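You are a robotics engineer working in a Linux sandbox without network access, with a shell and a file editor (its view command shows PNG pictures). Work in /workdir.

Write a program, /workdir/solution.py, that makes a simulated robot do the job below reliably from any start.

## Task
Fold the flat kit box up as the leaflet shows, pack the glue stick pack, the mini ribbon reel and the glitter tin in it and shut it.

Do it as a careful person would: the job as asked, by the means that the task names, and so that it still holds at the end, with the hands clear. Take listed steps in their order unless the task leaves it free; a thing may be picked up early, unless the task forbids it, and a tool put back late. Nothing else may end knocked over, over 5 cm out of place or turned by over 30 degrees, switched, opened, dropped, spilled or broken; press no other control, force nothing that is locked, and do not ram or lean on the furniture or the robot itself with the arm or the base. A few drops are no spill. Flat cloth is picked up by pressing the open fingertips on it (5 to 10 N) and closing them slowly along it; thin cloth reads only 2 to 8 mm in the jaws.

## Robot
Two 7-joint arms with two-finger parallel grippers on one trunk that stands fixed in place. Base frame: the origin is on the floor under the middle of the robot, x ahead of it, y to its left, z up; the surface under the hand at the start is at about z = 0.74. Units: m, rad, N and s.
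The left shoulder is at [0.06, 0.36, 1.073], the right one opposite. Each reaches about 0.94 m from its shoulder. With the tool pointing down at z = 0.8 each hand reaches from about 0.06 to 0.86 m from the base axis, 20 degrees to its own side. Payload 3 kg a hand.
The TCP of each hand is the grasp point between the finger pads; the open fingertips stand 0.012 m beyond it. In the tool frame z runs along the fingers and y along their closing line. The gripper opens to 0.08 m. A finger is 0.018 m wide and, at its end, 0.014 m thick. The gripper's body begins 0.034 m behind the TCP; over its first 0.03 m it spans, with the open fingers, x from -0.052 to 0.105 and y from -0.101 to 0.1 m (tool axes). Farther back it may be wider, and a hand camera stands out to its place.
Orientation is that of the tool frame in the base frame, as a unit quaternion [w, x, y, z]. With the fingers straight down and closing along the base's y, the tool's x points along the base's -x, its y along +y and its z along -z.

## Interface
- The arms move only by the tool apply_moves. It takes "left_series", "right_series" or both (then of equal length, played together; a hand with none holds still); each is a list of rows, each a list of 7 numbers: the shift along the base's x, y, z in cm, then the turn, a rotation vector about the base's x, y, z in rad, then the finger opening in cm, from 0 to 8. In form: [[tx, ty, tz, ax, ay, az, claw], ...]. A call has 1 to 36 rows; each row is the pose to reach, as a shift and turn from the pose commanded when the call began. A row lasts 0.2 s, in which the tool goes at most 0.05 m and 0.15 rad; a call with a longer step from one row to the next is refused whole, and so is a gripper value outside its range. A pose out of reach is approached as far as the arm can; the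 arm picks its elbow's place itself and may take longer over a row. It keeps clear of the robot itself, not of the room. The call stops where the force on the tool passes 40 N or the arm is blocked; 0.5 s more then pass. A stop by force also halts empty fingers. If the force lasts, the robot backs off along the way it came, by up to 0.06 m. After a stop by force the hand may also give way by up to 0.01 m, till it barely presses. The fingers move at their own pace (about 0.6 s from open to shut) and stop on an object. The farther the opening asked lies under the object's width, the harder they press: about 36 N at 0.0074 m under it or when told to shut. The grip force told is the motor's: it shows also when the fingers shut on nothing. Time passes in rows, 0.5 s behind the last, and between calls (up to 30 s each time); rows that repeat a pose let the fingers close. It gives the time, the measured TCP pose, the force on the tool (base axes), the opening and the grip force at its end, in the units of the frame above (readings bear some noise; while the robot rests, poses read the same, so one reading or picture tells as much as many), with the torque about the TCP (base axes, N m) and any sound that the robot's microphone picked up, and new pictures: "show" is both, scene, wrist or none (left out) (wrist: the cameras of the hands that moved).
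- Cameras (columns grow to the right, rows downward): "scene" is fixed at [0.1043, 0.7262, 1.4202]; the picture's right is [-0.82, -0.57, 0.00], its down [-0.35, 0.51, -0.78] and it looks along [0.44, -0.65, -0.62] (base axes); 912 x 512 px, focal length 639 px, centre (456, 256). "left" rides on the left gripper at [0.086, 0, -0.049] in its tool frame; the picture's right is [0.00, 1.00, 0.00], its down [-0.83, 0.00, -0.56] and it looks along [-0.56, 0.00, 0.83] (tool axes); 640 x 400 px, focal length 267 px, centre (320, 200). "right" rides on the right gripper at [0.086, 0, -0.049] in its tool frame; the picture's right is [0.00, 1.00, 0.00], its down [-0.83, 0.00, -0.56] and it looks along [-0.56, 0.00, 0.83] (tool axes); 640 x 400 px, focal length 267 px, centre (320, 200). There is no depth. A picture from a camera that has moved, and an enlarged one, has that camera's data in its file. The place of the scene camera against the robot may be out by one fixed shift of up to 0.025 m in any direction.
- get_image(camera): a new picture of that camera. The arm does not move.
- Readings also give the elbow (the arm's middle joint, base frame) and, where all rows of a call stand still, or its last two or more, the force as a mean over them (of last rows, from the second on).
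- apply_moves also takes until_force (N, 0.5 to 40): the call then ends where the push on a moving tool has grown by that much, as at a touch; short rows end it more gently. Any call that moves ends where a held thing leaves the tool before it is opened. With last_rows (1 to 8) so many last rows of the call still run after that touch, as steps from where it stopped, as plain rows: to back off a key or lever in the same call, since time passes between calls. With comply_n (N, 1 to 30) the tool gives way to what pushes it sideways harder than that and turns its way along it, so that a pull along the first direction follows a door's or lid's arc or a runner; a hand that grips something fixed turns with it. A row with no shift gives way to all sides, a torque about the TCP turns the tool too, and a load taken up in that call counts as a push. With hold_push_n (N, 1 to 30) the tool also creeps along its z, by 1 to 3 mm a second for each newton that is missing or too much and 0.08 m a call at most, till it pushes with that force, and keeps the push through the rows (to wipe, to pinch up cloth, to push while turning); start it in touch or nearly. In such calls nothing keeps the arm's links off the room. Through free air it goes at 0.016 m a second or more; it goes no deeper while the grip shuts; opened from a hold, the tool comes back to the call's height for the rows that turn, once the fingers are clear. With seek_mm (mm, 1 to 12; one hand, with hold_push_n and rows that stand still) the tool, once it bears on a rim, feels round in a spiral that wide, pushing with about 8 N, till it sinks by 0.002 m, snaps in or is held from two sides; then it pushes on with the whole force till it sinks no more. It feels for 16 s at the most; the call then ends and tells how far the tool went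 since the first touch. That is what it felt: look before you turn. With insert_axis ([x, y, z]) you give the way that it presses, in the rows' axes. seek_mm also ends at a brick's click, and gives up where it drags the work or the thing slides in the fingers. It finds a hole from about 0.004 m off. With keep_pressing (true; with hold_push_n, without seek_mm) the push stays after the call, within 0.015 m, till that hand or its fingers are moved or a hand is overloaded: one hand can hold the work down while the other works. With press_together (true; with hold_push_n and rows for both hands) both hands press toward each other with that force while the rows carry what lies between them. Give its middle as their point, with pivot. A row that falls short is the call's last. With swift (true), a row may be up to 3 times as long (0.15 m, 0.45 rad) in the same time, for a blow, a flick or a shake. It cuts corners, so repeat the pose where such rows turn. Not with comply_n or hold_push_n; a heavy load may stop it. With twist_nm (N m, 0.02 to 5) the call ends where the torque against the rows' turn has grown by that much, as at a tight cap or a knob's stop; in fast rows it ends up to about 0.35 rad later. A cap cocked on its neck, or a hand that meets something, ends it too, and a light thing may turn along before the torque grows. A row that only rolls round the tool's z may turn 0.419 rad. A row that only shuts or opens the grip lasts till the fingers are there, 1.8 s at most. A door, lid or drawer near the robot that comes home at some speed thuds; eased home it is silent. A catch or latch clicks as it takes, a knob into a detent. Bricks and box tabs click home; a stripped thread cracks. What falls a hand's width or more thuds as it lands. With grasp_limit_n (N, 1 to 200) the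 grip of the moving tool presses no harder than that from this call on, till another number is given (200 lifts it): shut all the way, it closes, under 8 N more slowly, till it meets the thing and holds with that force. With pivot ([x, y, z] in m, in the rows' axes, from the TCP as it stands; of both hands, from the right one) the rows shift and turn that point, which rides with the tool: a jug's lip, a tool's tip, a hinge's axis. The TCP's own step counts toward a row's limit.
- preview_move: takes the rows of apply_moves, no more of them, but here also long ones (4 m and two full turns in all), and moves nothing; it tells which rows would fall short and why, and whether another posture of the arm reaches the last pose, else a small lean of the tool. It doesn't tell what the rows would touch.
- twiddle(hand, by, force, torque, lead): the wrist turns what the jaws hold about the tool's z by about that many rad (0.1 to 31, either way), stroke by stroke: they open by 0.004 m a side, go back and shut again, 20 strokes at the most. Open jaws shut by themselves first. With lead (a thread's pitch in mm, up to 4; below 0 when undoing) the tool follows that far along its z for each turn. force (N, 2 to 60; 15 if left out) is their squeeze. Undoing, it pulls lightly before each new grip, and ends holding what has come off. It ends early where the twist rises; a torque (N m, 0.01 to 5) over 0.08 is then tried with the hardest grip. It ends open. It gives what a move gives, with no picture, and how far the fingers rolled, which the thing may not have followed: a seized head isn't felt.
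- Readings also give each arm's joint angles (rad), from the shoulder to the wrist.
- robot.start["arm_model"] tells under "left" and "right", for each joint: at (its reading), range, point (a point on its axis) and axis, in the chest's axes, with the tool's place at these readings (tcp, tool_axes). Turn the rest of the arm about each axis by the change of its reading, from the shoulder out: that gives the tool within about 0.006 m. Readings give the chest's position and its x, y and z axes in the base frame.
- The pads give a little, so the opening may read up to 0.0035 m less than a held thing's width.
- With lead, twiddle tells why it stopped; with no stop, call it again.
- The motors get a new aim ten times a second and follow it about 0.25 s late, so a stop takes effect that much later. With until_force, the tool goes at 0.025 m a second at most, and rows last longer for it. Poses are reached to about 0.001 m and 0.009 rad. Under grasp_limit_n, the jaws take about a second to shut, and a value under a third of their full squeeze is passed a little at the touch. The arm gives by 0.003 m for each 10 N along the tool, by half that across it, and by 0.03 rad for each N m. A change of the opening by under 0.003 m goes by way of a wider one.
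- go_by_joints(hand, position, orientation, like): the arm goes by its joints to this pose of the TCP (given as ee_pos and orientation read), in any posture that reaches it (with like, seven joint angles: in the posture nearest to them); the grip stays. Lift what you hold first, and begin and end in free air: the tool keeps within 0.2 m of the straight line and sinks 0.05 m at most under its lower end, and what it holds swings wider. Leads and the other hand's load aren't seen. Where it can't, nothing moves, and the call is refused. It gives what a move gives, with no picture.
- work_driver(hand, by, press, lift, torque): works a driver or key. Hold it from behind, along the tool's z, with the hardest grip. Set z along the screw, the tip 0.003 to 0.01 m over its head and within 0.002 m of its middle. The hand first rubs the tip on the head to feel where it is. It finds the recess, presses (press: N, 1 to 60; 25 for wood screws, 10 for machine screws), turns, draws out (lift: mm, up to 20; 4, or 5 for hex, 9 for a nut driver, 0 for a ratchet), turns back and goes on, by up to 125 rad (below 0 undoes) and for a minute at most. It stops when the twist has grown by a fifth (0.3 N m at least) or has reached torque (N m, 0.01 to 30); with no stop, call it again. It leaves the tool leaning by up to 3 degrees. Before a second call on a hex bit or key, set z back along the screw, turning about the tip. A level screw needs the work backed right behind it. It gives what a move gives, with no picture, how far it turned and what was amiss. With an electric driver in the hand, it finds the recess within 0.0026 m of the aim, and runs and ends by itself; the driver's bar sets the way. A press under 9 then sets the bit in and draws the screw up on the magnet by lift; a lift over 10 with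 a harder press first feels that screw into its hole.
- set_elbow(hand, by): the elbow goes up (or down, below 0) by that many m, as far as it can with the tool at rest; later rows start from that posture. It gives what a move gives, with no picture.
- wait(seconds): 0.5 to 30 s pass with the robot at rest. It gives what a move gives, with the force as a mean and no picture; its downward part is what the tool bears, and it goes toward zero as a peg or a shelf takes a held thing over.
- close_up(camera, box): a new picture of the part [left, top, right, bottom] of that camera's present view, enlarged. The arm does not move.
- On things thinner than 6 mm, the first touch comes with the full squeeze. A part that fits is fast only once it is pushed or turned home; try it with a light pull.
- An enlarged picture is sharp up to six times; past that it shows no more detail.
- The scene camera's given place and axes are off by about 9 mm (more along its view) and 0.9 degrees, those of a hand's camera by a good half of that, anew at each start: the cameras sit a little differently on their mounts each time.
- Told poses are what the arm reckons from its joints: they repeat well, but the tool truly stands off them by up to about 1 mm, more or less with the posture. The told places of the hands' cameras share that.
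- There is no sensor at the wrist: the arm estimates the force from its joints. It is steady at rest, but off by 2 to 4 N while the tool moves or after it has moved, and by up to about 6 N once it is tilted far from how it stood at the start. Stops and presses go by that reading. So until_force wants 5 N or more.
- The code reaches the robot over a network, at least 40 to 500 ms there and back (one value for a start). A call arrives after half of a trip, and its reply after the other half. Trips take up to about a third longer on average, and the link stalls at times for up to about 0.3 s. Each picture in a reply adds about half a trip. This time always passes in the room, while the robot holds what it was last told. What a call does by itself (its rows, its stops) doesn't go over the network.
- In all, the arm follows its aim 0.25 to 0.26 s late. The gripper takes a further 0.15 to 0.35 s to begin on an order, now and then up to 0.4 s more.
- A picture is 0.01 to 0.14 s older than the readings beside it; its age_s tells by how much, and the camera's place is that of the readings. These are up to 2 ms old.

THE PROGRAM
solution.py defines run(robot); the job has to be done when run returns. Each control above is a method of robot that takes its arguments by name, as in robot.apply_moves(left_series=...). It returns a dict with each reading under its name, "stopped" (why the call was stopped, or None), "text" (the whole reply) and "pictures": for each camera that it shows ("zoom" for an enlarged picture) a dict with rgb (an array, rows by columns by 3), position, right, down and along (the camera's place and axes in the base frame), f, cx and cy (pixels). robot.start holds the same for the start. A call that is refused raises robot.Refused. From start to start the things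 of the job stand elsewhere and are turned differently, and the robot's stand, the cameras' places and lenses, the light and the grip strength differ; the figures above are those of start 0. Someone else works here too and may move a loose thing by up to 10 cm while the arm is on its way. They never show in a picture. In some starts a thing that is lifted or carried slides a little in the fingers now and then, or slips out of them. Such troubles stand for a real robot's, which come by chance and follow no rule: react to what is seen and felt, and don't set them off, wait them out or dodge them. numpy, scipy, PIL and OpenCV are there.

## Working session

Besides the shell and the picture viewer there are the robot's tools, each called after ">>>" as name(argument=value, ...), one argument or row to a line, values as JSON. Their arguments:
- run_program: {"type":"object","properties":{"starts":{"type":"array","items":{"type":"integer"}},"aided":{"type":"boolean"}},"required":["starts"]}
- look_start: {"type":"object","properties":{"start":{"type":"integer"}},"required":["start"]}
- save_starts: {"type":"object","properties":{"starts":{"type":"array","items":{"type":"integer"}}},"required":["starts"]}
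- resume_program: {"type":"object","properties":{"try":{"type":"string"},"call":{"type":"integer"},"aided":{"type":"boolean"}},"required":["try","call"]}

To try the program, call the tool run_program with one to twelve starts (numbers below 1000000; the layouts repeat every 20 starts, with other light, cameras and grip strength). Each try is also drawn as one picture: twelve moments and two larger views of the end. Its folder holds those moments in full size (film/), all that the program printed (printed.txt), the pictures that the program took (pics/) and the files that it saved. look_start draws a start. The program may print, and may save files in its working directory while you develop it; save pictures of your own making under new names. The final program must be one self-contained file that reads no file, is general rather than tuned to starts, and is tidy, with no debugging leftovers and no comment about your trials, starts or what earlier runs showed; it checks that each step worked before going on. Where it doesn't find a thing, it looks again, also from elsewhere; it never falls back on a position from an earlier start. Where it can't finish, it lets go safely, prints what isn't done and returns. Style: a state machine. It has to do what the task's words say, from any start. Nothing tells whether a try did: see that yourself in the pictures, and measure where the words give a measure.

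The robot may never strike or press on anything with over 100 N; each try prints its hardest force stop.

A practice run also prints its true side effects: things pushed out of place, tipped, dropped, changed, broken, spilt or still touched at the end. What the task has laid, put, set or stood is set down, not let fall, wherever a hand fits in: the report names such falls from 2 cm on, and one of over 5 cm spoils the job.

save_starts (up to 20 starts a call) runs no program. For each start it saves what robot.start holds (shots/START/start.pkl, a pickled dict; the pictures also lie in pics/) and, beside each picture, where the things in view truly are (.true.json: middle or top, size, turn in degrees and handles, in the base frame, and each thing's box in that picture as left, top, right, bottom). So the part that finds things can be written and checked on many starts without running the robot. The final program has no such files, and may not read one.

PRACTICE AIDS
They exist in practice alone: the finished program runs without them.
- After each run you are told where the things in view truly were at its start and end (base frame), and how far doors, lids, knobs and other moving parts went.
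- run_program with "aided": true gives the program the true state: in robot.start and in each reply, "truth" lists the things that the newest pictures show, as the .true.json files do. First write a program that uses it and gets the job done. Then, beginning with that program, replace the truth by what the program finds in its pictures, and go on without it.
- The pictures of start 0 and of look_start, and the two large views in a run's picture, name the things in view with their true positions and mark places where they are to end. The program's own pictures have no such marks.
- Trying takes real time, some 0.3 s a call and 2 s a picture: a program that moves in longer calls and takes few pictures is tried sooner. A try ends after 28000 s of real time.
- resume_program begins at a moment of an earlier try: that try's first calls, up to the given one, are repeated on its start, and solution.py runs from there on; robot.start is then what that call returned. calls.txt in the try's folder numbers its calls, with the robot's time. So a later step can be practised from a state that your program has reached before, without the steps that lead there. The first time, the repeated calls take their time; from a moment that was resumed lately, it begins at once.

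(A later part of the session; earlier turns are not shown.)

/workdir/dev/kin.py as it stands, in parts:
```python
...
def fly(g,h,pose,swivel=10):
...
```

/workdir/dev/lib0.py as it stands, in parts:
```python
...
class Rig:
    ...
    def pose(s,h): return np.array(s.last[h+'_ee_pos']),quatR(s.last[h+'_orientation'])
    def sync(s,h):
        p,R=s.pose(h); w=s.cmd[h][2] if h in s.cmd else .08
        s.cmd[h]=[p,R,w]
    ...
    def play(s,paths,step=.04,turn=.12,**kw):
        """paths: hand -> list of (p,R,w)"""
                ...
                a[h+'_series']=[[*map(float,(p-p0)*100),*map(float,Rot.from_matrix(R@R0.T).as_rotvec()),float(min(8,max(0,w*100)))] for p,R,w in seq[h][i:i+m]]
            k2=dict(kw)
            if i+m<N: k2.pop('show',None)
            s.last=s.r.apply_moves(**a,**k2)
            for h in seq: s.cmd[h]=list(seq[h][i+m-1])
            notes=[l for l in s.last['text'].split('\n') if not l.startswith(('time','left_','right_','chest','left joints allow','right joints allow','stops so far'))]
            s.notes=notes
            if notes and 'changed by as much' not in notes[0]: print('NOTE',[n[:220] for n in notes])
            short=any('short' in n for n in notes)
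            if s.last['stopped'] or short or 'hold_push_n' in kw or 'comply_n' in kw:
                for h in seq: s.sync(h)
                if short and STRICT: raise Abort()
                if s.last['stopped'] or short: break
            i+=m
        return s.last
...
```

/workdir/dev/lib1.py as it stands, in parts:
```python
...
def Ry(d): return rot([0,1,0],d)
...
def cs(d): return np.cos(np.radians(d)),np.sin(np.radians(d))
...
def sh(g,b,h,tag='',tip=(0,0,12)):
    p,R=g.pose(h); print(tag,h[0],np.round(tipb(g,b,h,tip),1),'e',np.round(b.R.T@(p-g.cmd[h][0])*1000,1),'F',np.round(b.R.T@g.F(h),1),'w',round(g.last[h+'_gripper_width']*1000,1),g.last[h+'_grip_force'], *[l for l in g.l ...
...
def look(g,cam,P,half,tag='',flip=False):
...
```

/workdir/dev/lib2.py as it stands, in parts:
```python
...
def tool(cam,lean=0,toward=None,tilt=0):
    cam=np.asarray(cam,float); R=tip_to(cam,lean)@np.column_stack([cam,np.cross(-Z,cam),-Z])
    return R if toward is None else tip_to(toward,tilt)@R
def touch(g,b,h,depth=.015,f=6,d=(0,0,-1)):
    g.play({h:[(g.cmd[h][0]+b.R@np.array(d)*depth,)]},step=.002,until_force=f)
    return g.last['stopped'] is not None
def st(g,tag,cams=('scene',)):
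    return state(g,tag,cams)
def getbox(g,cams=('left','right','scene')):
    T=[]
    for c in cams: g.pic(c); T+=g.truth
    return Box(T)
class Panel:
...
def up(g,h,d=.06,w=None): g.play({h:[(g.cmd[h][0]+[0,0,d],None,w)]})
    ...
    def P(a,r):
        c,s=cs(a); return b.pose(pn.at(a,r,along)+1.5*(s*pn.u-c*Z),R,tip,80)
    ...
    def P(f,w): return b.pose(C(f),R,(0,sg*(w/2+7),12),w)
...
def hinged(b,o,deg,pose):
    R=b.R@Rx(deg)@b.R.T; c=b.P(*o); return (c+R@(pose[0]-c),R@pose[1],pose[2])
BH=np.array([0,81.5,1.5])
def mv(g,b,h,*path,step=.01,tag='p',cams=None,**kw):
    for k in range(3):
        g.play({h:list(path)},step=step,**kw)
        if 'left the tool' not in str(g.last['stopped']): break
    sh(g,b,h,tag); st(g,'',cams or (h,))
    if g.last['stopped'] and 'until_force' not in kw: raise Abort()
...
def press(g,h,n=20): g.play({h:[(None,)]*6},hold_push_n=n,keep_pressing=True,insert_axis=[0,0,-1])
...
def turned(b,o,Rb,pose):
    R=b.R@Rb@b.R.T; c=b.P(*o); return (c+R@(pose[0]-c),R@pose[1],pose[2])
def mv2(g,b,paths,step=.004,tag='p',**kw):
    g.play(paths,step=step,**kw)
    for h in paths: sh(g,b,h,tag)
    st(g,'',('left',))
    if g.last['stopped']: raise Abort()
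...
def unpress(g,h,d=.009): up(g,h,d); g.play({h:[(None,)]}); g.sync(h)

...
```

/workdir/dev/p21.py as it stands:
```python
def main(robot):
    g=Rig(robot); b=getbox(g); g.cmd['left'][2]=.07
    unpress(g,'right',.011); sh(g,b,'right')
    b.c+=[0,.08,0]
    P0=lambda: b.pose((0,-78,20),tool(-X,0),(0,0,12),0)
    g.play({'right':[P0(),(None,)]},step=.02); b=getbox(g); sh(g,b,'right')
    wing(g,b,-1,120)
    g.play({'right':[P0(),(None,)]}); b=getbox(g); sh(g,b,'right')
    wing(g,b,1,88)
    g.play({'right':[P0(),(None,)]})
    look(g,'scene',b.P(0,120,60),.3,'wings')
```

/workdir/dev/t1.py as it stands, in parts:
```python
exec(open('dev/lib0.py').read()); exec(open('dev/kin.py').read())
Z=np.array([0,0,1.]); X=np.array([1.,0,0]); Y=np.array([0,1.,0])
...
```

```bash
cd /workdir; dev/lg
```

```text
 r [-2.3 -80.2 19.5] F [0. 1.5 -0.4] w 9.4 39.3
 r [0. -77.9 20.1] e [-0. 0.6 0.1] F [-0.8 -0.4 0. ] w 9.2 38.8
rolled r [37.8 -77.7 89.6] e [0.1 0.3 0. ] F [-1.8 0.4 0.3] w 9.2 38.6
down l [-58.3 231.3 137. ] e [0.5 0.3 0.6] F [1.5 -0.4 1.1] w 14.7 3.2 ## 14 t38 lb=88 lw=6 fl=91
p l [-88.6 230.8 81.5] e [0.2 -0.3 -0.4] F [-0.6 1.6 -0.9] w 17.2 6.9
p r [14. -78.1 57.9] e [1.1 -0. -0.1] F [0.8 -0.7 -0.8] w 9.2 39.0 ## 16 t20 lb=88 lw=10 fl=91
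p l [-97.3 231.3 19.6] e [0.1 0.2 0.1] F [0.6 -1.5 0.9] w 15.5 0.1
p r [0.2 -77.2 20.5] e [0.2 0.8 0.5] F [-0.7 1.3 0.4] w 9.2 39.4 ## 18 t1 lb=88 Lid=3 fl=91
press r [1. -76.2 18.5] F [-5.7 -8.2 26.8] w 9.2 39.0
p l [-50.3 231. 26.7] e [-0.3 -0. 0.3] F [-0.2 -0.7 0.3] w 70.5 0.0 ## 21 t0 lb=88 B=2 Lid=3 fl=91
flat l [-18.9 230.6 6.6] e [-0.6 -0.5 0.4] F [0.2 -0.4 -1. ] w 70.5 0.1 ## 23 t0 fl=91
back l [-55.1 230.5 35.8] e [0. -0.5 0.4] F [-0.3 0.1 0.3] w 70.5 0.1 ## 25 t0 B=2 Lid=3 fl=91 ## 27 rest t0 lb=88 Lid=3 fl=91
 r [0.9 -76.3 18.5] F [1.5 0.3 5.3] w 9.2 39.2
 r [-0.8 -78.1 18.3] e [-0.8 -0.7 -1.7] F [0.6 2.2 4.4] w 9.2 39.4
rolled r [-31.7 -78.5 67.7] e [-0.7 -0.5 -2.2] F [1.2 1.6 1. ] w 9.2 39.2
down l [64.3 230.5 116.6] e [-1.2 -0.6 -0.1] F [-2.4 -2.1 1.7] w 15.9 5.4 ## 38 t35 lb=88 B=4 Lid=-7 rw=10 fl=91
p l [90.4 230.5 71.4] e [-0.1 -0.6 -0.1] F [-2.8 -2.8 -0.9] w 16.1 6.5
p r [-11.6 -79.1 45.5] e [-0.3 -1.1 -2.1] F [0.8 1.6 0.4] w 9.4 38.5 ## 40 t17 lb=88 B=5 Lid=-5 rw=40 fl=91
NOTE ['stopped in row 9 (left hand): the held thing left the tool; the commanded pose is now the measured one']
p l [97.7 231.1 26.3] F [0.3 -1.1 -0.6] w 16.6 3.8
p r [-1.2 -78.8 21.1] F [0.8 1.4 0.5] w 9.2 39.3 ## 42 t2 lb=88 B=7 Lid=-3 rw=65 fl=91
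ABORT
347 468.0 s get_image
```

```bash
cd /workdir; python3 - <<'E'
s=open('dev/lib0.py').read()
s=s.replace("""            short=any(""","""            if 'left the tool' in str(s.last['stopped']):
                import re
                row=int(re.search(r'stopped in row (\\d+)',s.last['text']).group(1))
                for h in seq: s.sync(h)
                i+=max(1,row-1) if i+max(1,row-1)<N else N-1-i; s.last['stopped']=None; continue
            short=any(""")
open('dev/lib0.py','w').write(s)
E
cat >> dev/lib2.py <<'E'

def wing(g,b,s,piv,top=175,L=38,by=235,roll=38,lean=10):
    h='left'; o=np.array([s*82,by,1.5]); u=s*X
    p0=b.pose((0,-78,20),tool(-X,0),(0,0,12),0)
    rl=lambda r,pose: turned(b,(-s*piv,0,0),Ry(-s*r),pose)
    def T(x,z,t,w):
        R=tool(Y,lean,u,t); sg=np.sign(R[:,1]@u)
        return b.pose(o+x*u+z*Z,R,(4,sg*w/2,12),w)
    def W(th,psi=90,c=16,gap=0,w=None):
        cc,sn=cs(th); E=np.array([L*cc+1.5*sn,L*sn-1.5*cc]); t=psi-th; ct,s_t=cs(t)
        q=E-c*np.array([s_t,ct])+gap*np.array([ct,-s_t]); w=w or (3+c*cs(psi)[0])/cs(psi)[1]
        p,R,_=T(q[0],q[1],t,w); return p,R,max(0,w-3)/1000
    def A(th,t,w,r=29):
        cc,sn=cs(th); E=np.array([L*cc+1.5*sn,L*sn-1.5*cc])
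        q=E-(L-r)*np.array(cs(t)[::-1]) if th<90-t else np.array([r*cc+1.5*sn,r*sn-1.5*cc])
        return T(q[0],q[1],t,w)
    fly(g,h,rl(roll,W(0,48,-40,6,60)))
    g.play({'right':[rl(r,p0) for r in np.linspace(0,roll,5)]+[(None,)]}); sh(g,b,'right','rolled')
    def both(*a,**k): mv2(g,b,{'left':[rl(r,q) for r,q in a],'right':[rl(r,p0) for r,q in a]},**k)
    mv(g,b,h,rl(roll,W(0,48,16,6,60)),rl(roll,W(0,48,16,2,35)),rl(roll,W(0,48)),(None,),step=.02,tag='down')
    mv(g,b,h,*[rl(roll,W(a,48+a)) for a in (7,14,21,28,35,42)],(None,),(None,),step=.008,tag='pinch')
    both(*[(roll*(80-a)/38,W(a)) for a in (50,60,70,80)],step=.012)
    press(g,'right',28); sh(g,b,'right','press')
    mv(g,b,h,W(90),W(100),W(108),step=.004)
    mv(g,b,h,A(108,-16,20,23),A(105,-8,70,24),A(105,-8,70),*[A(a,-8,70) for a in range(110,151,10)],A(160,-5,70),A(top,0,70),(None,),step=.004,tag='flat')
    mv(g,b,h,*[A(a,0,70,34) for a in (160,140,120,100,80)],step=.01,tag='back')
    up(g,h,.1); st(g,'rest',(h,)); unpress(g,'right',.016); sh(g,b,'right')
E
dev/mk dev/p21.py
```

```text
(no output)
```

>>> resume_program(
  try="048_start1",
  call=305,
  aided=true,
)

```text
start 1: the program ran to its end; ended at 490 s after 56 calls; force stops 0; side effects: kit box front is still touched; kit box inner is still touched; picture: runs/054_start1/film.png
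truly, at the start (base frame, m): flat kit box middle [0.463, 0.198, 0.741], turned -1.0 degrees; glue stick pack middle [0.617, -0.156, 0.752], turned 163.0 degrees; flat kit box inside top [0.463, 0.2, 0.743], turned -1.0 degrees; mini ribbon reel middle [0.581, -0.303, 0.753], turned 174.0 degrees; glitter tin middle [0.567, -0.217, 0.753], turned 149.0 degrees; box leaflet middle [0.797, 0.219, 0.873], turned -96.0 degrees; order tray middle [0.59, -0.226, 0.746], turned 159.0 degrees; flat kit box right side middle [0.572, 0.197, 0.741], turned to 0.0 degrees (shut 90.0, open 0.0); flat kit box right back ear middle [0.572, 0.301, 0.741], turned to 0.0 degrees (shut 90.0, open 0.0); flat kit box right front ear middle [0.57, 0.091, 0.741], turned to -0.0 degrees (shut 90.0, open 0.0); flat kit box back wall middle [0.464, 0.303, 0.741], turned to -0.0 degrees (shut 90.0, open 0.0); flat kit box front wall middle [0.461, 0.094, 0.741], turned to -0.0 degrees (shut 90.0, open 0.0); flat kit box right lid wing middle [0.564, 0.404, 0.741], turned to 0.0 degrees (shut 90.0, open 0.0); flat kit box wall top middle [0.461, 0.068, 0.741], turned to -0.0 degrees (shut 90.0, open 0.0); flat kit box inner wall middle [0.461, 0.043, 0.741], turned to -0.0 degrees (shut 90.0, open 0.0); purple t-shirt middle [0.832, -0.255, 0.776], its own corners (two of the hem, then the upper outer ends) [[0.832, -0.175, 0.742], [0.843, -0.248, 0.742], [0.74, -0.302, 0.741], [0.915, -0.2, 0.741]], the middle of its top edge [0.819, -0.337, 0.745], 19% lying open
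truly, at the end (base frame, m): flat kit box middle [0.428, 0.282, 0.743], turned 1.0 degrees; glue stick pack middle [0.617, -0.156, 0.752], turned 163.0 degrees; flat kit box inside top [0.428, 0.284, 0.744], turned 1.0 degrees; mini ribbon reel middle [0.581, -0.303, 0.753], turned 174.0 degrees; glitter tin middle [0.567, -0.217, 0.753], turned 149.0 degrees; flat kit box front wall middle [0.429, 0.201, 0.766], turned to 89.5 degrees (shut 90.0, open 0.0); flat kit box inner wall middle [0.429, 0.207, 0.766], turned to 87.0 degrees (shut 90.0, open 0.0); flat kit box wall top middle [0.429, 0.204, 0.788], turned to 93.6 degrees (shut 90.0, open 0.0); flat kit box left front ear middle [0.371, 0.203, 0.766], turned to 89.6 degrees (shut 90.0, open 0.0); flat kit box right front ear middle [0.487, 0.205, 0.765], turned to 89.6 degrees (shut 90.0, open 0.0); flat kit box left side middle [0.342, 0.281, 0.766], turned to 90.6 degrees (shut 90.0, open 0.0); flat kit box right side middle [0.514, 0.284, 0.765], turned to 90.6 degrees (shut 90.0, open 0.0); flat kit box right lid wing middle [0.513, 0.487, 0.77], turned to 69.1 degrees (shut 90.0, open 0.0); flat kit box lid flap middle [0.424, 0.559, 0.78], turned to 91.1 degrees (shut 90.0, open 0.0); flat kit box lid middle [0.425, 0.485, 0.754], turned to -0.1 degrees (shut 90.0, open 0.0); flat kit box right back ear middle [0.488, 0.361, 0.764], turned to 90.5 degrees (shut 90.0, open 0.0)
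truly, parts that move: flat kit box right side turns from 90 (shut) to 0 (open) degrees: 0 at the start, 0 to 90.7 on the way, 90.6 at the end; flat kit box right back ear turns from 90 (shut) to 0 (open) degrees: 0 at the start, 0 to 90.6 on the way, 90.5 at the end; flat kit box right front ear turns from 90 (shut) to 0 (open) degrees: -0 at the start, -0 to 89.9 on the way, 89.6 at the end; flat kit box back wall turns from 90 (shut) to 0 (open) degrees: -0 at the start, -2.4 to 8.2 on the way, 6.3 at the end; flat kit box front wall turns from 90 (shut) to 0 (open) degrees: -0 at the start, -0 to 90.5 on the way, 89.5 at the end; flat kit box right lid wing turns from 90 (shut) to 0 (open) degrees: 0 at the start, 0 to 133.8 on the way, 69.1 at the end; flat kit box wall top turns from 90 (shut) to 0 (open) degrees: -0 at the start, -0 to 93.6 on the way, 93.6 at the end; flat kit box inner wall turns from 90 (shut) to 0 (open) degrees: -0 at the start, -0 to 87.5 on the way, 87 at the end
```

```bash
cd /workdir; dev/lg
```

```text
 r [-2.3 -80.2 19.5] F [0. 1.5 -0.4] w 9.4 39.3
 r [0.3 -78.1 19.9] e [0.3 0.2 -0.1] F [-1. -0.2 0.1] w 9.2 38.8
rolled r [37.3 -77.9 89.3] e [-0.4 0.1 -0.4] F [-2.7 0.5 0.6] w 9.2 38.7
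down l [-57.4 230.6 134.8] e [-0. -0.4 0.5] F [1.6 -1.3 1. ] w 18.6 0.6 ## 14 t39 lb=88 Lid=2 lw=2 fl=91
pinch l [-42.5 231. 148.1] e [-0.3 -0. 0.2] F [-0.4 -2. -1.4] w 2.3 39.0 ## 16 t39 lb=88 lw=40 fl=91
p l [-85.5 230.6 24.4] e [0.3 -0.4 0.5] F [2.2 -2.1 2.3] w 2.3 39.1
p r [1. -77.7 20.3] e [1. 0.3 0.3] F [-1.5 1. -0.9] w 9.4 39.0 ## 18 t0 lb=88 lw=78 fl=91
press r [1.1 -76.8 18.6] F [-6.2 -8.9 26.9] w 9.4 39.4
p l [-75.1 231.6 23.4] e [-0.2 0.6 0.4] F [-1.3 3.8 0.8] w 2.3 39.1 ## 21 t0 lb=88 lw=107 fl=91
flat l [-17.3 231. 9.7] e [1. -0.1 3.5] F [-0.3 -0.7 6.7] w 70.1 0.0 ## 23 t0 lw=160 fl=91
back l [-54.9 231.2 35.9] e [0.1 0.1 0.5] F [0.1 0.1 0.4] w 70.1 0.0 ## 25 t0 lb=88 B=2 Lid=3 lw=84 fl=91 ## 27 rest t0 lb=88 Lid=3 lw=84 fl=91
 r [-0.1 -77.6 19.3] F [0.7 0.9 1.5] w 9.2 39.0
 r [-0.6 -78. 20.3] e [0.1 0.4 0.3] F [-0.3 1.6 1.1] w 9.2 38.7
rolled r [-30.6 -77.6 70.5] e [0.4 0.4 0.6] F [0.9 -0.1 -1.7] w 9.4 38.7
down l [64.3 230.8 114.4] e [0.2 -0.2 -0.2] F [-2.5 -3.5 -0.8] w 16.1 2.4 ## 38 t39 lb=88 B=-2 Lid=2 rw=8 fl=91
pinch l [49.2 231.2 128.2] e [0.3 0. -0. ] F [-1. -2.8 -1. ] w 2.6 39.6 ## 40 t39 lb=88 rw=40 fl=91
p l [86.2 232. 24.2] e [0.3 0.9 0.3] F [1. 1.5 -1. ] w 2.6 39.4
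p r [-0.3 -78.3 20.6] e [-0.3 -0.3 0.6] F [-1.4 -1.1 2.8] w 9.2 38.9 ## 42 t1 B=2 rw=78 fl=91
press r [1. -77.7 18.5] F [-7. -10.9 28.5] w 9.2 38.9
p l [76. 234.2 24.4] e [0.9 3.1 1.3] F [3.8 3.6 -2.2] w 2.6 38.7 ## 45 t0 B=8 Lid=-7 rw=108 fl=91
flat l [21.4 231.9 11.5] e [3. 0.8 5.3] F [4.1 -2.9 11.7] w 70.3 2.5 ## 47 t0 lw=83 rw=134 fl=91
back l [54.9 231.5 35.8] e [-0.1 0.5 0.4] F [0.4 -1. 0.7] w 69.6 0.1 ## 49 t0 B=6 rw=69 fl=91 ## 51 rest t0 rw=69 fl=91
 r [1. -77.9 19.3] F [-0.9 1. -0.8] w 9.4 38.8 ## 56 wings t1 rw=69 fl=91
361 490.0 s close_up
```

```bash
cd /workdir; cat >> dev/lib2.py <<'E'

def flatten(g,b,s,by=220,zend=4):
    h='left'; o=np.array([s*82,by,0]); u=s*X
    def T(x,z,t=0,w=40):
        R=tool(Y,0,u,t); sg=np.sign(R[:,1]@u)
        return b.pose(o+x*u+z*Z,R,(0,sg*w/2,12),w)
    g.play({h:[T(32,80,0,60),T(32,35,0,60)]}); press(g,'right',28)
    mv(g,b,h,T(0,35,0,60),T(-10,33),T(-18,27),T(-24,19),step=.004)
    mv(g,b,h,T(-28,11),T(-30,zend),(None,),step=.004,tag='flat')
    mv(g,b,h,T(-31,15),T(-26,26),T(-15,36),T(0,42),T(10,45),T(10,100),tag='rest'); unpress(g,'right',.016)
def lidpose(b,B,Ld,s,lean,out=0,w=0):
    c,sn=cs(B); H=BH+45*np.array([0,c,sn]); c,sn=cs(B+Ld)
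    return b.pose(H+s*np.array([0,c,sn])+(1.5+out)*np.array([0,sn,-c]),tool(Y,lean),(-8.5,0,12),w)
E
cat > dev/p22.py <<'E'
def main(robot):
    g=Rig(robot); b=getbox(g); g.cmd['left'][2]=.07
    P0=lambda: b.pose((0,-78,20),tool(-X,0),(0,0,12),0)
    flatten(g,b,1); g.play({'right':[P0(),(None,)]}); b=getbox(g)
    flatten(g,b,-1); g.play({'right':[P0(),(None,)]}); b=getbox(g)
    look(g,'scene',b.P(0,120,60),.3,'wings')
    h='left'
    g.play({h:[b.pose((0,330,100),tool(Y,35),(-8.5,0,12),20)]})
    mv(g,b,'right',hinged(b,(0,-83,0),7,P0()),(None,),tag='tilted',cams=('left',))
    mv(g,b,h,b.pose((0,290,16),tool(Y,35),(-8.5,0,12),20),b.pose((0,262,16),tool(Y,35),(-8.5,0,12),20),lidpose(b,15,0,135,45,5,20))
    mv(g,b,'right',P0(),cams=('left',))
    mv(g,b,h,*[lidpose(b,a,0,135,45,0,20) for a in (25,35,45)],step=.02)
    mv(g,b,h,*[lidpose(b,a,0,135,45,0,20) for a in (55,65,75,85,90)],step=.02)
    look(g,'scene',b.P(0,50,60),.25,'up')
    mv(g,b,h,*[lidpose(b,90,a,135,45-a/3,0,20) for a in (10,20,30)],step=.02)
    look(g,'scene',b.P(0,50,60),.25,'30')
E
dev/mk dev/p22.py
```

```text
(no output)
```

>>> resume_program(
  try="054_start1",
  call=361,
  aided=true,
)

```text
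start 1: the program ran to its end; ended at 546 s after 50 calls; force stops 0; side effects: kit box front is still touched; kit box inner is still touched; kit box lid is still touched; picture: runs/055_start1/film.png
truly, at the start (base frame, m): flat kit box middle [0.463, 0.198, 0.741], turned -1.0 degrees; glue stick pack middle [0.617, -0.156, 0.752], turned 163.0 degrees; flat kit box inside top [0.463, 0.2, 0.743], turned -1.0 degrees; mini ribbon reel middle [0.581, -0.303, 0.753], turned 174.0 degrees; glitter tin middle [0.567, -0.217, 0.753], turned 149.0 degrees; box leaflet middle [0.797, 0.219, 0.873], turned -96.0 degrees; order tray middle [0.59, -0.226, 0.746], turned 159.0 degrees; flat kit box right side middle [0.572, 0.197, 0.741], turned to 0.0 degrees (shut 90.0, open 0.0); flat kit box right back ear middle [0.572, 0.301, 0.741], turned to 0.0 degrees (shut 90.0, open 0.0); flat kit box right front ear middle [0.57, 0.091, 0.741], turned to -0.0 degrees (shut 90.0, open 0.0); flat kit box back wall middle [0.464, 0.303, 0.741], turned to -0.0 degrees (shut 90.0, open 0.0); flat kit box front wall middle [0.461, 0.094, 0.741], turned to -0.0 degrees (shut 90.0, open 0.0); flat kit box right lid wing middle [0.564, 0.404, 0.741], turned to 0.0 degrees (shut 90.0, open 0.0); flat kit box wall top middle [0.461, 0.068, 0.741], turned to -0.0 degrees (shut 90.0, open 0.0); flat kit box inner wall middle [0.461, 0.043, 0.741], turned to -0.0 degrees (shut 90.0, open 0.0); purple t-shirt middle [0.832, -0.255, 0.776], its own corners (two of the hem, then the upper outer ends) [[0.832, -0.175, 0.742], [0.843, -0.248, 0.742], [0.74, -0.302, 0.741], [0.915, -0.2, 0.741]], the middle of its top edge [0.819, -0.337, 0.745], 19% lying open
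truly, at the end (base frame, m): flat kit box middle [0.428, 0.283, 0.744], turned 1.0 degrees; glue stick pack middle [0.617, -0.156, 0.752], turned 163.0 degrees; flat kit box inside top [0.428, 0.285, 0.746], turned 1.0 degrees; mini ribbon reel middle [0.581, -0.303, 0.753], turned 174.0 degrees; glitter tin middle [0.567, -0.217, 0.753], turned 149.0 degrees; flat kit box front wall middle [0.429, 0.201, 0.766], turned to 90.0 degrees (shut 90.0, open 0.0); flat kit box inner wall middle [0.429, 0.208, 0.766], turned to 86.5 degrees (shut 90.0, open 0.0); flat kit box wall top middle [0.429, 0.205, 0.788], turned to 94.2 degrees (shut 90.0, open 0.0); flat kit box lid flap middle [0.429, 0.271, 0.912], turned to 91.3 degrees (shut 90.0, open 0.0); flat kit box lid middle [0.428, 0.325, 0.856], turned to 29.6 degrees (shut 90.0, open 0.0); flat kit box left front ear middle [0.371, 0.204, 0.766], turned to 89.6 degrees (shut 90.0, open 0.0); flat kit box left lid wing middle [0.347, 0.308, 0.85], turned to 92.9 degrees (shut 90.0, open 0.0); flat kit box right lid wing middle [0.51, 0.309, 0.849], turned to 90.4 degrees (shut 90.0, open 0.0); flat kit box left side middle [0.342, 0.282, 0.767], turned to 90.4 degrees (shut 90.0, open 0.0); flat kit box right side middle [0.515, 0.284, 0.766], turned to 90.5 degrees (shut 90.0, open 0.0); flat kit box back wall middle [0.427, 0.364, 0.767], turned to 90.6 degrees (shut 90.0, open 0.0)
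truly, parts that move: flat kit box right side turns from 90 (shut) to 0 (open) degrees: 0 at the start, 0 to 90.7 on the way, 90.5 at the end; flat kit box right back ear turns from 90 (shut) to 0 (open) degrees: 0 at the start, 0 to 90.6 on the way, 90.4 at the end; flat kit box right front ear turns from 90 (shut) to 0 (open) degrees: -0 at the start, -0 to 89.8 on the way, 89.7 at the end; flat kit box back wall turns from 90 (shut) to 0 (open) degrees: -0 at the start, -2.4 to 90.6 on the way, 90.6 at the end; flat kit box front wall turns from 90 (shut) to 0 (open) degrees: -0 at the start, -0 to 90.5 on the way, 90 at the end; flat kit box right lid wing turns from 90 (shut) to 0 (open) degrees: 0 at the start, 0 to 171.8 on the way, 90.4 at the end; flat kit box wall top turns from 90 (shut) to 0 (open) degrees: -0 at the start, -0 to 94.2 on the way, 94.2 at the end; flat kit box inner wall turns from 90 (shut) to 0 (open) degrees: -0 at the start, -0 to 87.5 on the way, 86.5 at the end
```

```bash
cd /workdir; dev/lg; cp $(dev/last)sheet.png pics/tmp.png
```

```text
p l [38.9 219.6 21. ] e [0.9 -0.4 2. ] F [3.8 -0.5 4.2] w 40.2 1.6 ## 7 t0 lw=83 rw=130 fl=91
flat l [31.8 219.6 6.1] e [-0.2 -0.4 2.1] F [-0.4 -2.1 4.9] w 39.6 0.2 ## 9 t0 lw=83 rw=172 fl=91
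rest l [71.9 220.1 100.6] e [-0.1 0.1 0.6] F [1.4 -1.7 -0.8] w 39.9 0.0 ## 11 t0 rw=90 fl=91
p l [-38.4 219.7 19.5] e [-0.4 -0.3 0.5] F [-1.2 -1.3 3.2] w 40.2 0.8 ## 21 t0 lb=88 lw=141 rw=90 fl=91
flat l [-32.2 219.4 6.5] e [-0.1 -0.6 2.5] F [-1. -1.5 8.7] w 40.0 0.5 ## 23 t0 lb=88 lw=172 rw=90 fl=91
rest l [-72.2 219.2 100.1] e [-0.2 -0.8 0.1] F [1.1 -0.4 1.6] w 39.9 0.1 ## 25 t0 lb=88 lw=93 rw=90 fl=91 ## 33 wings t1 lb=88 lw=93 fl=91
tilted r [-0.5 -80. 20.3] e [-0.4 0.5 -0.2] F [-0.5 -0.2 -0.1] w 9.2 38.7 ## 36 t6 lw=93 rw=90 fl=91
p l [-0.1 262.2 36.1] e [-0.1 -0.9 0.3] F [1.5 -0. -0.4] w 19.9 0.1 ## 38 t7 lw=93 rw=90 fl=91
p r [-0.3 -77.6 19.4] e [-0.3 0.3 -0.6] F [-0.2 0.3 -0.8] w 9.2 39.0 ## 40 t1 Lid=2 lw=93 rw=90 fl=91
p l [-0.1 215.4 121.7] e [-0.1 -0.5 0. ] F [2.9 0.3 0.2] w 19.9 0.0 ## 42 t1 B=39 Lid=8 lw=93 rw=90 fl=91
p l [0.6 88.8 175.7] e [0.6 -0.2 0.2] F [1. 1.1 0.1] w 19.9 0.2 ## 44 t1 B=80 Lid=13 lw=93 rw=90 fl=91 ## 46 up t1 B=80 Lid=13 lw=93 rw=90 fl=91
p l [-0.1 22.3 159.2] e [-0.1 -0. -0. ] F [0.5 1. 1.3] w 19.9 0.1 ## 48 t1 B=91 Lid=30 lw=93 rw=90 fl=91 ## 50 30 t1 B=91 Lid=30 lw=93 rw=90 fl=91
411 546.2 s close_up
```

View /workdir/pics/tmp.png

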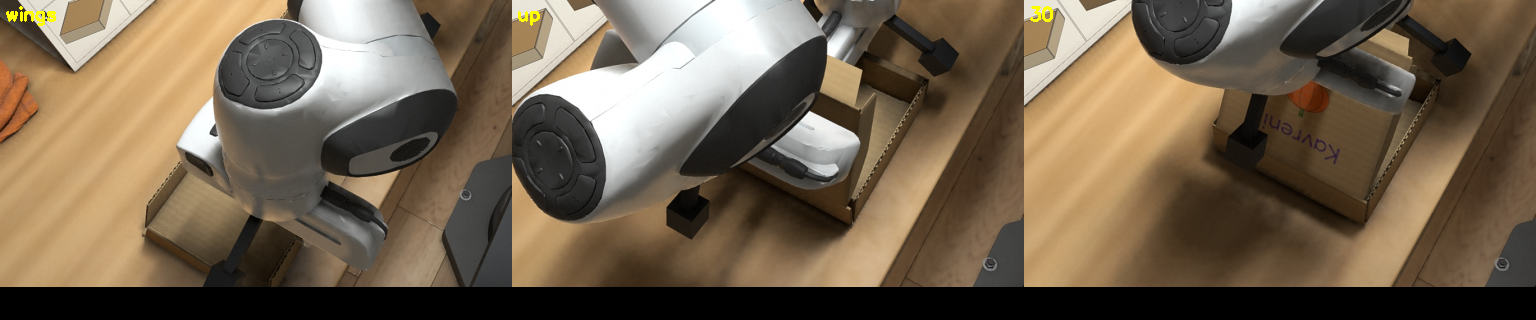

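```bash
cd /workdir; cat > dev/p23.py <<'E'
def main(robot):
    g=Rig(robot); b=getbox(g); g.cmd['left'][2]=.02; h='left'
    mv(g,b,h,*[lidpose(b,B,L,135,45,0,20) for B,L in ((90,15),(75,10),(55,8),(40,5))],step=.02)
    g.play({'right':[(None,None,.03),(None,)]}); up(g,'right',.06); b=getbox(g)
    R=tool(-Y,35); P=lambda z: b.pose((0,-79,z),R,(8.5,0,12),70)
    fly(g,'right',P(110)); g.play({'right':[P(54)]}); touch(g,b,'right'); press(g,'right',15); sh(g,b,'right','top',(8.5,0,12))
    mv(g,b,h,*[lidpose(b,B,L,135,45,0,20) for B,L in ((55,8),(75,10),(88,15),(90,30))],step=.02)
    for a in (40,48,56,64):
        mv(g,b,h,lidpose(b,90,a,135,45-a/3,0,20))
    look(g,'scene',b.P(0,0,40),.2,'64'); look(g,'right',b.P(0,-60,60),.12,'64')
    g.play({'right':[(g.cmd['right'][0]+[0,0,.015],),(g.cmd['right'][0]+[0,-.07,.04],)]}); g.sync('right'); st(g,'free',('right',))
    for a in (70,75,79,83,87,90):
        mv(g,b,h,lidpose(b,90,a,135,45-a/3,0,20),(None,),step=.005,cams=('right',))
        if a in(79,90): look(g,'right',b.P(0,-60,40),.12,a)
    up(g,h,.06); st(g,'end',('right','left'))
    look(g,'scene',b.P(0,0,40),.2,'end'); look(g,'right',b.P(0,-60,60),.12,'end')
E
dev/mk dev/p23.py
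```

```text
(no output)
```

>>> resume_program(
  try="055_start1",
  call=411,
  aided=true,
)

```text
start 1: the program ran to its end; ended at 585 s after 39 calls; force stops 1, the hardest at 55 N; side effects: kit box lid is still touched; picture: runs/056_start1/film.png
truly, at the start (base frame, m): flat kit box middle [0.463, 0.198, 0.741], turned -1.0 degrees; glue stick pack middle [0.617, -0.156, 0.752], turned 163.0 degrees; flat kit box inside top [0.463, 0.2, 0.743], turned -1.0 degrees; mini ribbon reel middle [0.581, -0.303, 0.753], turned 174.0 degrees; glitter tin middle [0.567, -0.217, 0.753], turned 149.0 degrees; box leaflet middle [0.797, 0.219, 0.873], turned -96.0 degrees; order tray middle [0.59, -0.226, 0.746], turned 159.0 degrees; flat kit box right side middle [0.572, 0.197, 0.741], turned to 0.0 degrees (shut 90.0, open 0.0); flat kit box right back ear middle [0.572, 0.301, 0.741], turned to 0.0 degrees (shut 90.0, open 0.0); flat kit box right front ear middle [0.57, 0.091, 0.741], turned to -0.0 degrees (shut 90.0, open 0.0); flat kit box back wall middle [0.464, 0.303, 0.741], turned to -0.0 degrees (shut 90.0, open 0.0); flat kit box front wall middle [0.461, 0.094, 0.741], turned to -0.0 degrees (shut 90.0, open 0.0); flat kit box right lid wing middle [0.564, 0.404, 0.741], turned to 0.0 degrees (shut 90.0, open 0.0); flat kit box wall top middle [0.461, 0.068, 0.741], turned to -0.0 degrees (shut 90.0, open 0.0); flat kit box inner wall middle [0.461, 0.043, 0.741], turned to -0.0 degrees (shut 90.0, open 0.0); purple t-shirt middle [0.832, -0.255, 0.776], its own corners (two of the hem, then the upper outer ends) [[0.832, -0.175, 0.742], [0.843, -0.248, 0.742], [0.74, -0.302, 0.741], [0.915, -0.2, 0.741]], the middle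 of its top edge [0.819, -0.337, 0.745], 19% lying open
truly, at the end (base frame, m): flat kit box middle [0.429, 0.279, 0.741], turned 0.0 degrees; flat kit box lid flap middle [0.429, 0.209, 0.805], turned to 85.4 degrees (shut 90.0, open 0.0); flat kit box lid middle [0.429, 0.289, 0.805], turned to 79.3 degrees (shut 90.0, open 0.0); flat kit box wall top middle [0.429, 0.201, 0.786], turned to 95.0 degrees (shut 90.0, open 0.0); flat kit box front wall middle [0.429, 0.197, 0.764], turned to 89.4 degrees (shut 90.0, open 0.0); flat kit box right lid wing middle [0.511, 0.282, 0.789], turned to 90.4 degrees (shut 90.0, open 0.0); flat kit box left lid wing middle [0.348, 0.281, 0.789], turned to 92.9 degrees (shut 90.0, open 0.0); flat kit box right side middle [0.515, 0.28, 0.764], turned to 90.4 degrees (shut 90.0, open 0.0); flat kit box left side middle [0.343, 0.279, 0.764], turned to 90.4 degrees (shut 90.0, open 0.0); flat kit box back wall middle [0.429, 0.362, 0.764], turned to 87.0 degrees (shut 90.0, open 0.0); box leaflet middle [0.797, 0.219, 0.873], turned -96.0 degrees; order tray middle [0.59, -0.226, 0.746], turned 159.0 degrees
truly, parts that move: flat kit box right side turns from 90 (shut) to 0 (open) degrees: 0 at the start, 0 to 90.6 on the way, 90.4 at the end; flat kit box right back ear turns from 90 (shut) to 0 (open) degrees: 0 at the start, 0 to 90.5 on the way, 90.4 at the end; flat kit box right front ear turns from 90 (shut) to 0 (open) degrees: -0 at the start, -0 to 89.8 on the way, 89.6 at the end; flat kit box back wall turns from 90 (shut) to 0 (open) degrees: -0 at the start, -0 to 90.6 on the way, 87 at the end; flat kit box front wall turns from 90 (shut) to 0 (open) degrees: -0 at the start, -0 to 90.4 on the way, 89.4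 at the end; flat kit box right lid wing turns from 90 (shut) to 0 (open) degrees: 0 at the start, 0 to 171.8 on the way, 90.4 at the end; flat kit box wall top turns from 90 (shut) to 0 (open) degrees: -0 at the start, -0 to 95 on the way, 95 at the end; flat kit box inner wall turns from 90 (shut) to 0 (open) degrees: -0 at the start, -0 to 87 on the way, 84 at the end
```

```bash
cd /workdir; dev/lg; cp $(dev/last)sheet.png pics/tmp.png
```

```text
p l [-0. 217.7 118.3] e [-0. -0.9 -0.5] F [0.9 -0.4 -0.6] w 19.9 0.1 ## 5 t1 B=42 Lid=12 lw=93 rw=90 fl=91
top r [0.5 -78.9 49. ] F [-1.6 -2.9 14.8] w 70.2 0.1
p l [0.1 21.5 157.7] e [0.1 0.1 -0.4] F [1.6 1.8 1.6] w 19.9 0.0 ## 17 t1 B=91 Lid=29 lw=93 rw=90 fl=91
p l [-0.2 2.9 146.3] e [-0.2 -0.3 -0. ] F [1.5 1.3 2. ] w 20.0 0.5 ## 19 t1 B=91 Lid=40 lw=93 rw=90 fl=91
p l [0.3 -11.1 133.7] e [0.3 -0.8 -0.1] F [1.6 0.4 1.2] w 19.9 0.2 ## 21 t1 B=91 Lid=48 lw=93 rw=90 fl=91
p l [-0.6 -22.9 118.8] e [-0.7 -1. -0.6] F [-0.6 -0.9 3.2] w 20.0 0.2 ## 23 t0 B=91 Lid=56 lw=93 rw=90 fl=91
p l [-0.8 -32.5 103.2] e [-0.8 -1.1 -0.4] F [0.6 0.9 0.3] w 19.9 0.0 ## 25 t0 B=91 Lid=64 lw=93 rw=90 fl=91 ## 27 64 t0 B=91 Lid=64 lw=93 rw=90 fl=91 ## 28 64 t0 B=91 Lid=64 lw=93 rw=90 fl=91 ## 30 free t0 B=90 Lid=64 lw=93 rw=90 fl=91
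p l [0.2 -37.5 90.9] e [0.2 -0.6 0. ] F [1.3 0.4 -0.1] w 20.0 0.7 ## 32 t0 B=90 Lid=70 lw=93 rw=90 fl=91
p l [-0.2 -41. 79.4] e [-0.2 -0.5 -0.6] F [-0. -1.2 1.3] w 20.0 0.0 ## 34 t0 B=90 Lid=75 lw=93 rw=90 fl=91
p l [-0.2 -40.6 78.3] e [-0.2 2. 7.3] F [-5.2 4.3 26.2] w 20.2 0.7 ## 36 t0 B=90 Lid=76 lw=93 rw=90 fl=90 ## 37 79 t0 B=90 Lid=76 lw=93 rw=90 fl=90
NOTE ['stopped in row 2 (left hand): the force on the tool passed its limit at 55 N (the readings are from after the stop); the commanded pose is now the measured one']
p l [1.4 -38.7 77.8] F [-0.7 -0.7 5. ] w 19.9 0.0 ## 39 t0 I=84 B=87 Lid=79 lw=93 rw=90 fl=85
ABORT
450 584.8 s get_image
```

View /workdir/pics/tmp.png

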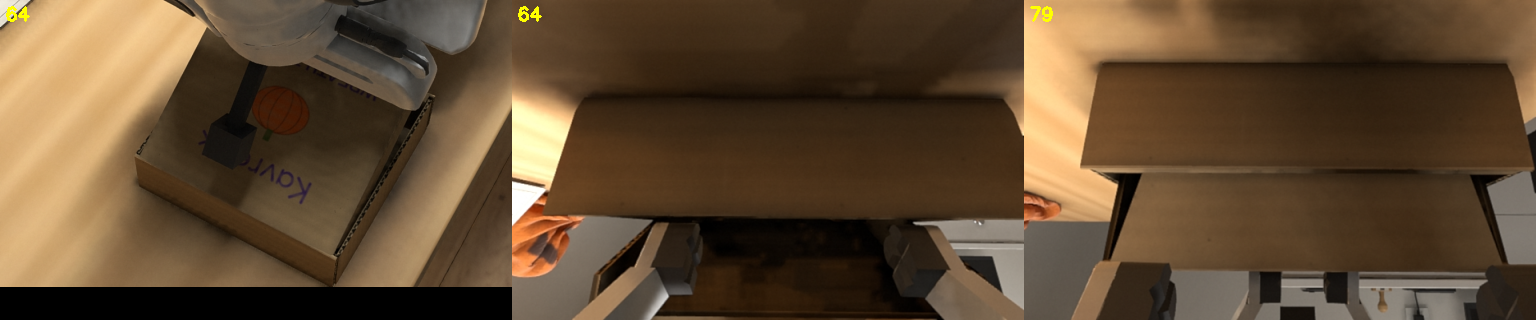

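```bash
cd /workdir; cat > dev/p24.py <<'E'
def main(robot):
    g=Rig(robot); b=getbox(g); g.cmd['left'][2]=.02; h='left'
    mv(g,b,h,lidpose(b,90,68,135,35,0,20),lidpose(b,90,72,135,40,0,20),(None,),cams=('right',))
    P=lambda y,z: b.pose((0,y,z),tool(-Y,50),(-8.5,0,12),70)
    mv(g,b,'right',P(-110,75),P(-85,66),P(-68,65),(None,),step=.01)
    for a in (75,79):
        mv(g,b,h,lidpose(b,90,a,135,40,0,20),(None,),step=.004,cams=('right',))
    look(g,'right',b.P(0,-60,50),.12,a)
    mv(g,b,'right',P(-90,68),P(-140,100))
    for a in (83,86,88,90,91.5):
        mv(g,b,h,lidpose(b,90,a,135,40,0,20),(None,),step=.004,cams=('right',))
    look(g,'right',b.P(0,-60,40),.12,a)
    for k in (5,10,45):
        up(g,h,k/1000); st(g,'end',('right','left'))
    look(g,'scene',b.P(0,0,40),.2,'end'); look(g,'right',b.P(0,-60,60),.12,'end')
E
dev/mk dev/p24.py
```

```text
(no output)
```

>>> resume_program(
  try="056_start1",
  call=441,
  aided=true,
)

```text
start 1: the program ran to its end; ended at 604 s after 37 calls; force stops 0; side effects: kit box lid is still touched; picture: runs/057_start1/film.png
truly, at the start (base frame, m): flat kit box middle [0.463, 0.198, 0.741], turned -1.0 degrees; glue stick pack middle [0.617, -0.156, 0.752], turned 163.0 degrees; flat kit box inside top [0.463, 0.2, 0.743], turned -1.0 degrees; mini ribbon reel middle [0.581, -0.303, 0.753], turned 174.0 degrees; glitter tin middle [0.567, -0.217, 0.753], turned 149.0 degrees; box leaflet middle [0.797, 0.219, 0.873], turned -96.0 degrees; order tray middle [0.59, -0.226, 0.746], turned 159.0 degrees; flat kit box right side middle [0.572, 0.197, 0.741], turned to 0.0 degrees (shut 90.0, open 0.0); flat kit box right back ear middle [0.572, 0.301, 0.741], turned to 0.0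 degrees (shut 90.0, open 0.0); flat kit box right front ear middle [0.57, 0.091, 0.741], turned to -0.0 degrees (shut 90.0, open 0.0); flat kit box back wall middle [0.464, 0.303, 0.741], turned to -0.0 degrees (shut 90.0, open 0.0); flat kit box front wall middle [0.461, 0.094, 0.741], turned to -0.0 degrees (shut 90.0, open 0.0); flat kit box right lid wing middle [0.564, 0.404, 0.741], turned to 0.0 degrees (shut 90.0, open 0.0); flat kit box wall top middle [0.461, 0.068, 0.741], turned to -0.0 degrees (shut 90.0, open 0.0); flat kit box inner wall middle [0.461, 0.043, 0.741], turned to -0.0 degrees (shut 90.0, open 0.0); purple t-shirt middle [0.832, -0.255, 0.776], its own corners (two of the hem, then the upper outer ends) [[0.832, -0.175, 0.742], [0.843, -0.248, 0.742], [0.74, -0.302, 0.741], [0.915, -0.2, 0.741]], the middle of its top edge [0.819, -0.337, 0.745], 19% lying open
truly, at the end (base frame, m): flat kit box middle [0.43, 0.282, 0.741], turned 0.0 degrees; glue stick pack middle [0.617, -0.156, 0.752], turned 163.0 degrees; glitter tin middle [0.567, -0.217, 0.753], turned 149.0 degrees; flat kit box lid flap middle [0.43, 0.217, 0.821], turned to 90.7 degrees (shut 90.0, open 0.0); flat kit box lid middle [0.43, 0.295, 0.812], turned to 75.3 degrees (shut 90.0, open 0.0); flat kit box wall top middle [0.43, 0.203, 0.786], turned to 92.4 degrees (shut 90.0, open 0.0); flat kit box front wall middle [0.43, 0.2, 0.764], turned to 89.4 degrees (shut 90.0, open 0.0); flat kit box left lid wing middle [0.348, 0.286, 0.797], turned to 92.5 degrees (shut 90.0, open 0.0); flat kit box right lid wing middle [0.512, 0.287, 0.797], turned to 90.2 degrees (shut 90.0, open 0.0); flat kit box left side middle [0.343, 0.281, 0.764], turned to 90.3 degrees (shut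 90.0, open 0.0); flat kit box right side middle [0.516, 0.282, 0.764], turned to 90.4 degrees (shut 90.0, open 0.0); flat kit box back wall middle [0.429, 0.365, 0.764], turned to 84.9 degrees (shut 90.0, open 0.0); flat kit box left back ear middle [0.368, 0.36, 0.764], turned to 89.3 degrees (shut 90.0, open 0.0); flat kit box right back ear middle [0.49, 0.36, 0.764], turned to 89.3 degrees (shut 90.0, open 0.0); box leaflet middle [0.797, 0.219, 0.873], turned -96.0 degrees; order tray middle [0.59, -0.226, 0.746], turned 159.0 degrees
truly, parts that move: flat kit box right side turns from 90 (shut) to 0 (open) degrees: 0 at the start, 0 to 90.5 on the way, 90.4 at the end; flat kit box right back ear turns from 90 (shut) to 0 (open) degrees: 0 at the start, 0 to 90.4 on the way, 89.3 at the end; flat kit box right front ear turns from 90 (shut) to 0 (open) degrees: -0 at the start, -0 to -0 on the way, -0 at the end; flat kit box back wall turns from 90 (shut) to 0 (open) degrees: -0 at the start, -0 to 90.6 on the way, 84.9 at the end; flat kit box front wall turns from 90 (shut) to 0 (open) degrees: -0 at the start, -0 to 90.2 on the way, 89.4 at the end; flat kit box right lid wing turns from 90 (shut) to 0 (open) degrees: 0 at the start, 0 to 90.4 on the way, 90.2 at the end; flat kit box wall top turns from 90 (shut) to 0 (open) degrees: -0 at the start, -0 to 94.2 on the way, 92.4 at the end; flat kit box inner wall turns from 90 (shut) to 0 (open) degrees: -0 at the start, -0 to 86.7 on the way, 86.7 at the end
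```

```bash
cd /workdir; dev/lg; cp $(dev/last)sheet.png pics/tmp.png
```

```text
p l [0.7 -39.8 84.5] e [0.7 0.1 0.3] F [2.3 -0.9 1.8] w 19.9 0.1 ## 5 t0 B=90 Lid=74 lw=93 rw=90 fl=91
p r [-0.1 -73.2 58.5] e [-0.1 0.3 -0. ] F [-0.9 -2.6 2.7] w 70.2 0.1 ## 7 t0 B=90 Lid=74 lw=93 rw=90 fl=112
p l [1. -40.9 77.9] e [1. 1.1 0.5] F [2.9 0.9 2.6] w 19.9 0.1 ## 9 t0 B=90 Lid=78 lw=93 rw=90 fl=114
p l [0.7 -44.2 68.5] e [0.7 0. 0.2] F [1.8 1.3 1.4] w 19.9 0.0 ## 11 t0 B=90 Lid=83 lw=93 rw=90 fl=95 ## 12 79 t0 B=90 Lid=83 lw=93 rw=90 fl=95
p r [0.1 -145.2 93.6] e [0.1 0.2 0.1] F [-0.2 1.4 1.7] w 70.2 0.0 ## 14 t0 B=90 Lid=83 lw=93 rw=90 fl=95
p l [1.1 -44.3 59.8] e [1.1 1.4 0.9] F [0.2 0.4 5.8] w 19.9 0.1 ## 16 t0 B=90 Lid=93 lw=93 rw=90 fl=91
p l [1.1 -43.8 55.1] e [1.1 2.3 3.5] F [-0.3 1.5 13.7] w 19.9 0.1 ## 18 t0 B=89 Lid=94 lw=93 rw=90 fl=90
p l [1.6 -43.5 51.8] e [1.5 2.7 5.1] F [-0.9 0.6 20.7] w 19.9 0.1 ## 20 t0 B=88 Lid=94 lw=93 rw=90 fl=89
p l [2.3 -43. 48.5] e [2.2 3.2 6.6] F [-1.8 -0.3 28.2] w 19.9 0.1 ## 22 t0 B=87 Lid=95 lw=93 rw=90 fl=88
p l [2.5 -42.8 47.8] e [2.4 3.2 9.5] F [-2.9 -3. 37.8] w 20.0 0.3 ## 24 t0 B=87 Lid=95 lw=93 rw=90 fl=88 ## 25 91.5 t0 B=87 Lid=95 lw=93 rw=90 fl=88 ## 28 end t0 B=87 Lid=95 lw=93 rw=90 fl=88 ## 31 end t0 B=90 Lid=93 lw=93 rw=90 ## 34 end t0 B=85 Lid=75 lw=92 rw=90 fl=91 ## 36 end t0 B=85 Lid=75 lw=92 rw=90 fl=91 ## 37 end t0 B=85 Lid=75 lw=92 rw=90 fl=91
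478 604.1 s close_up
```

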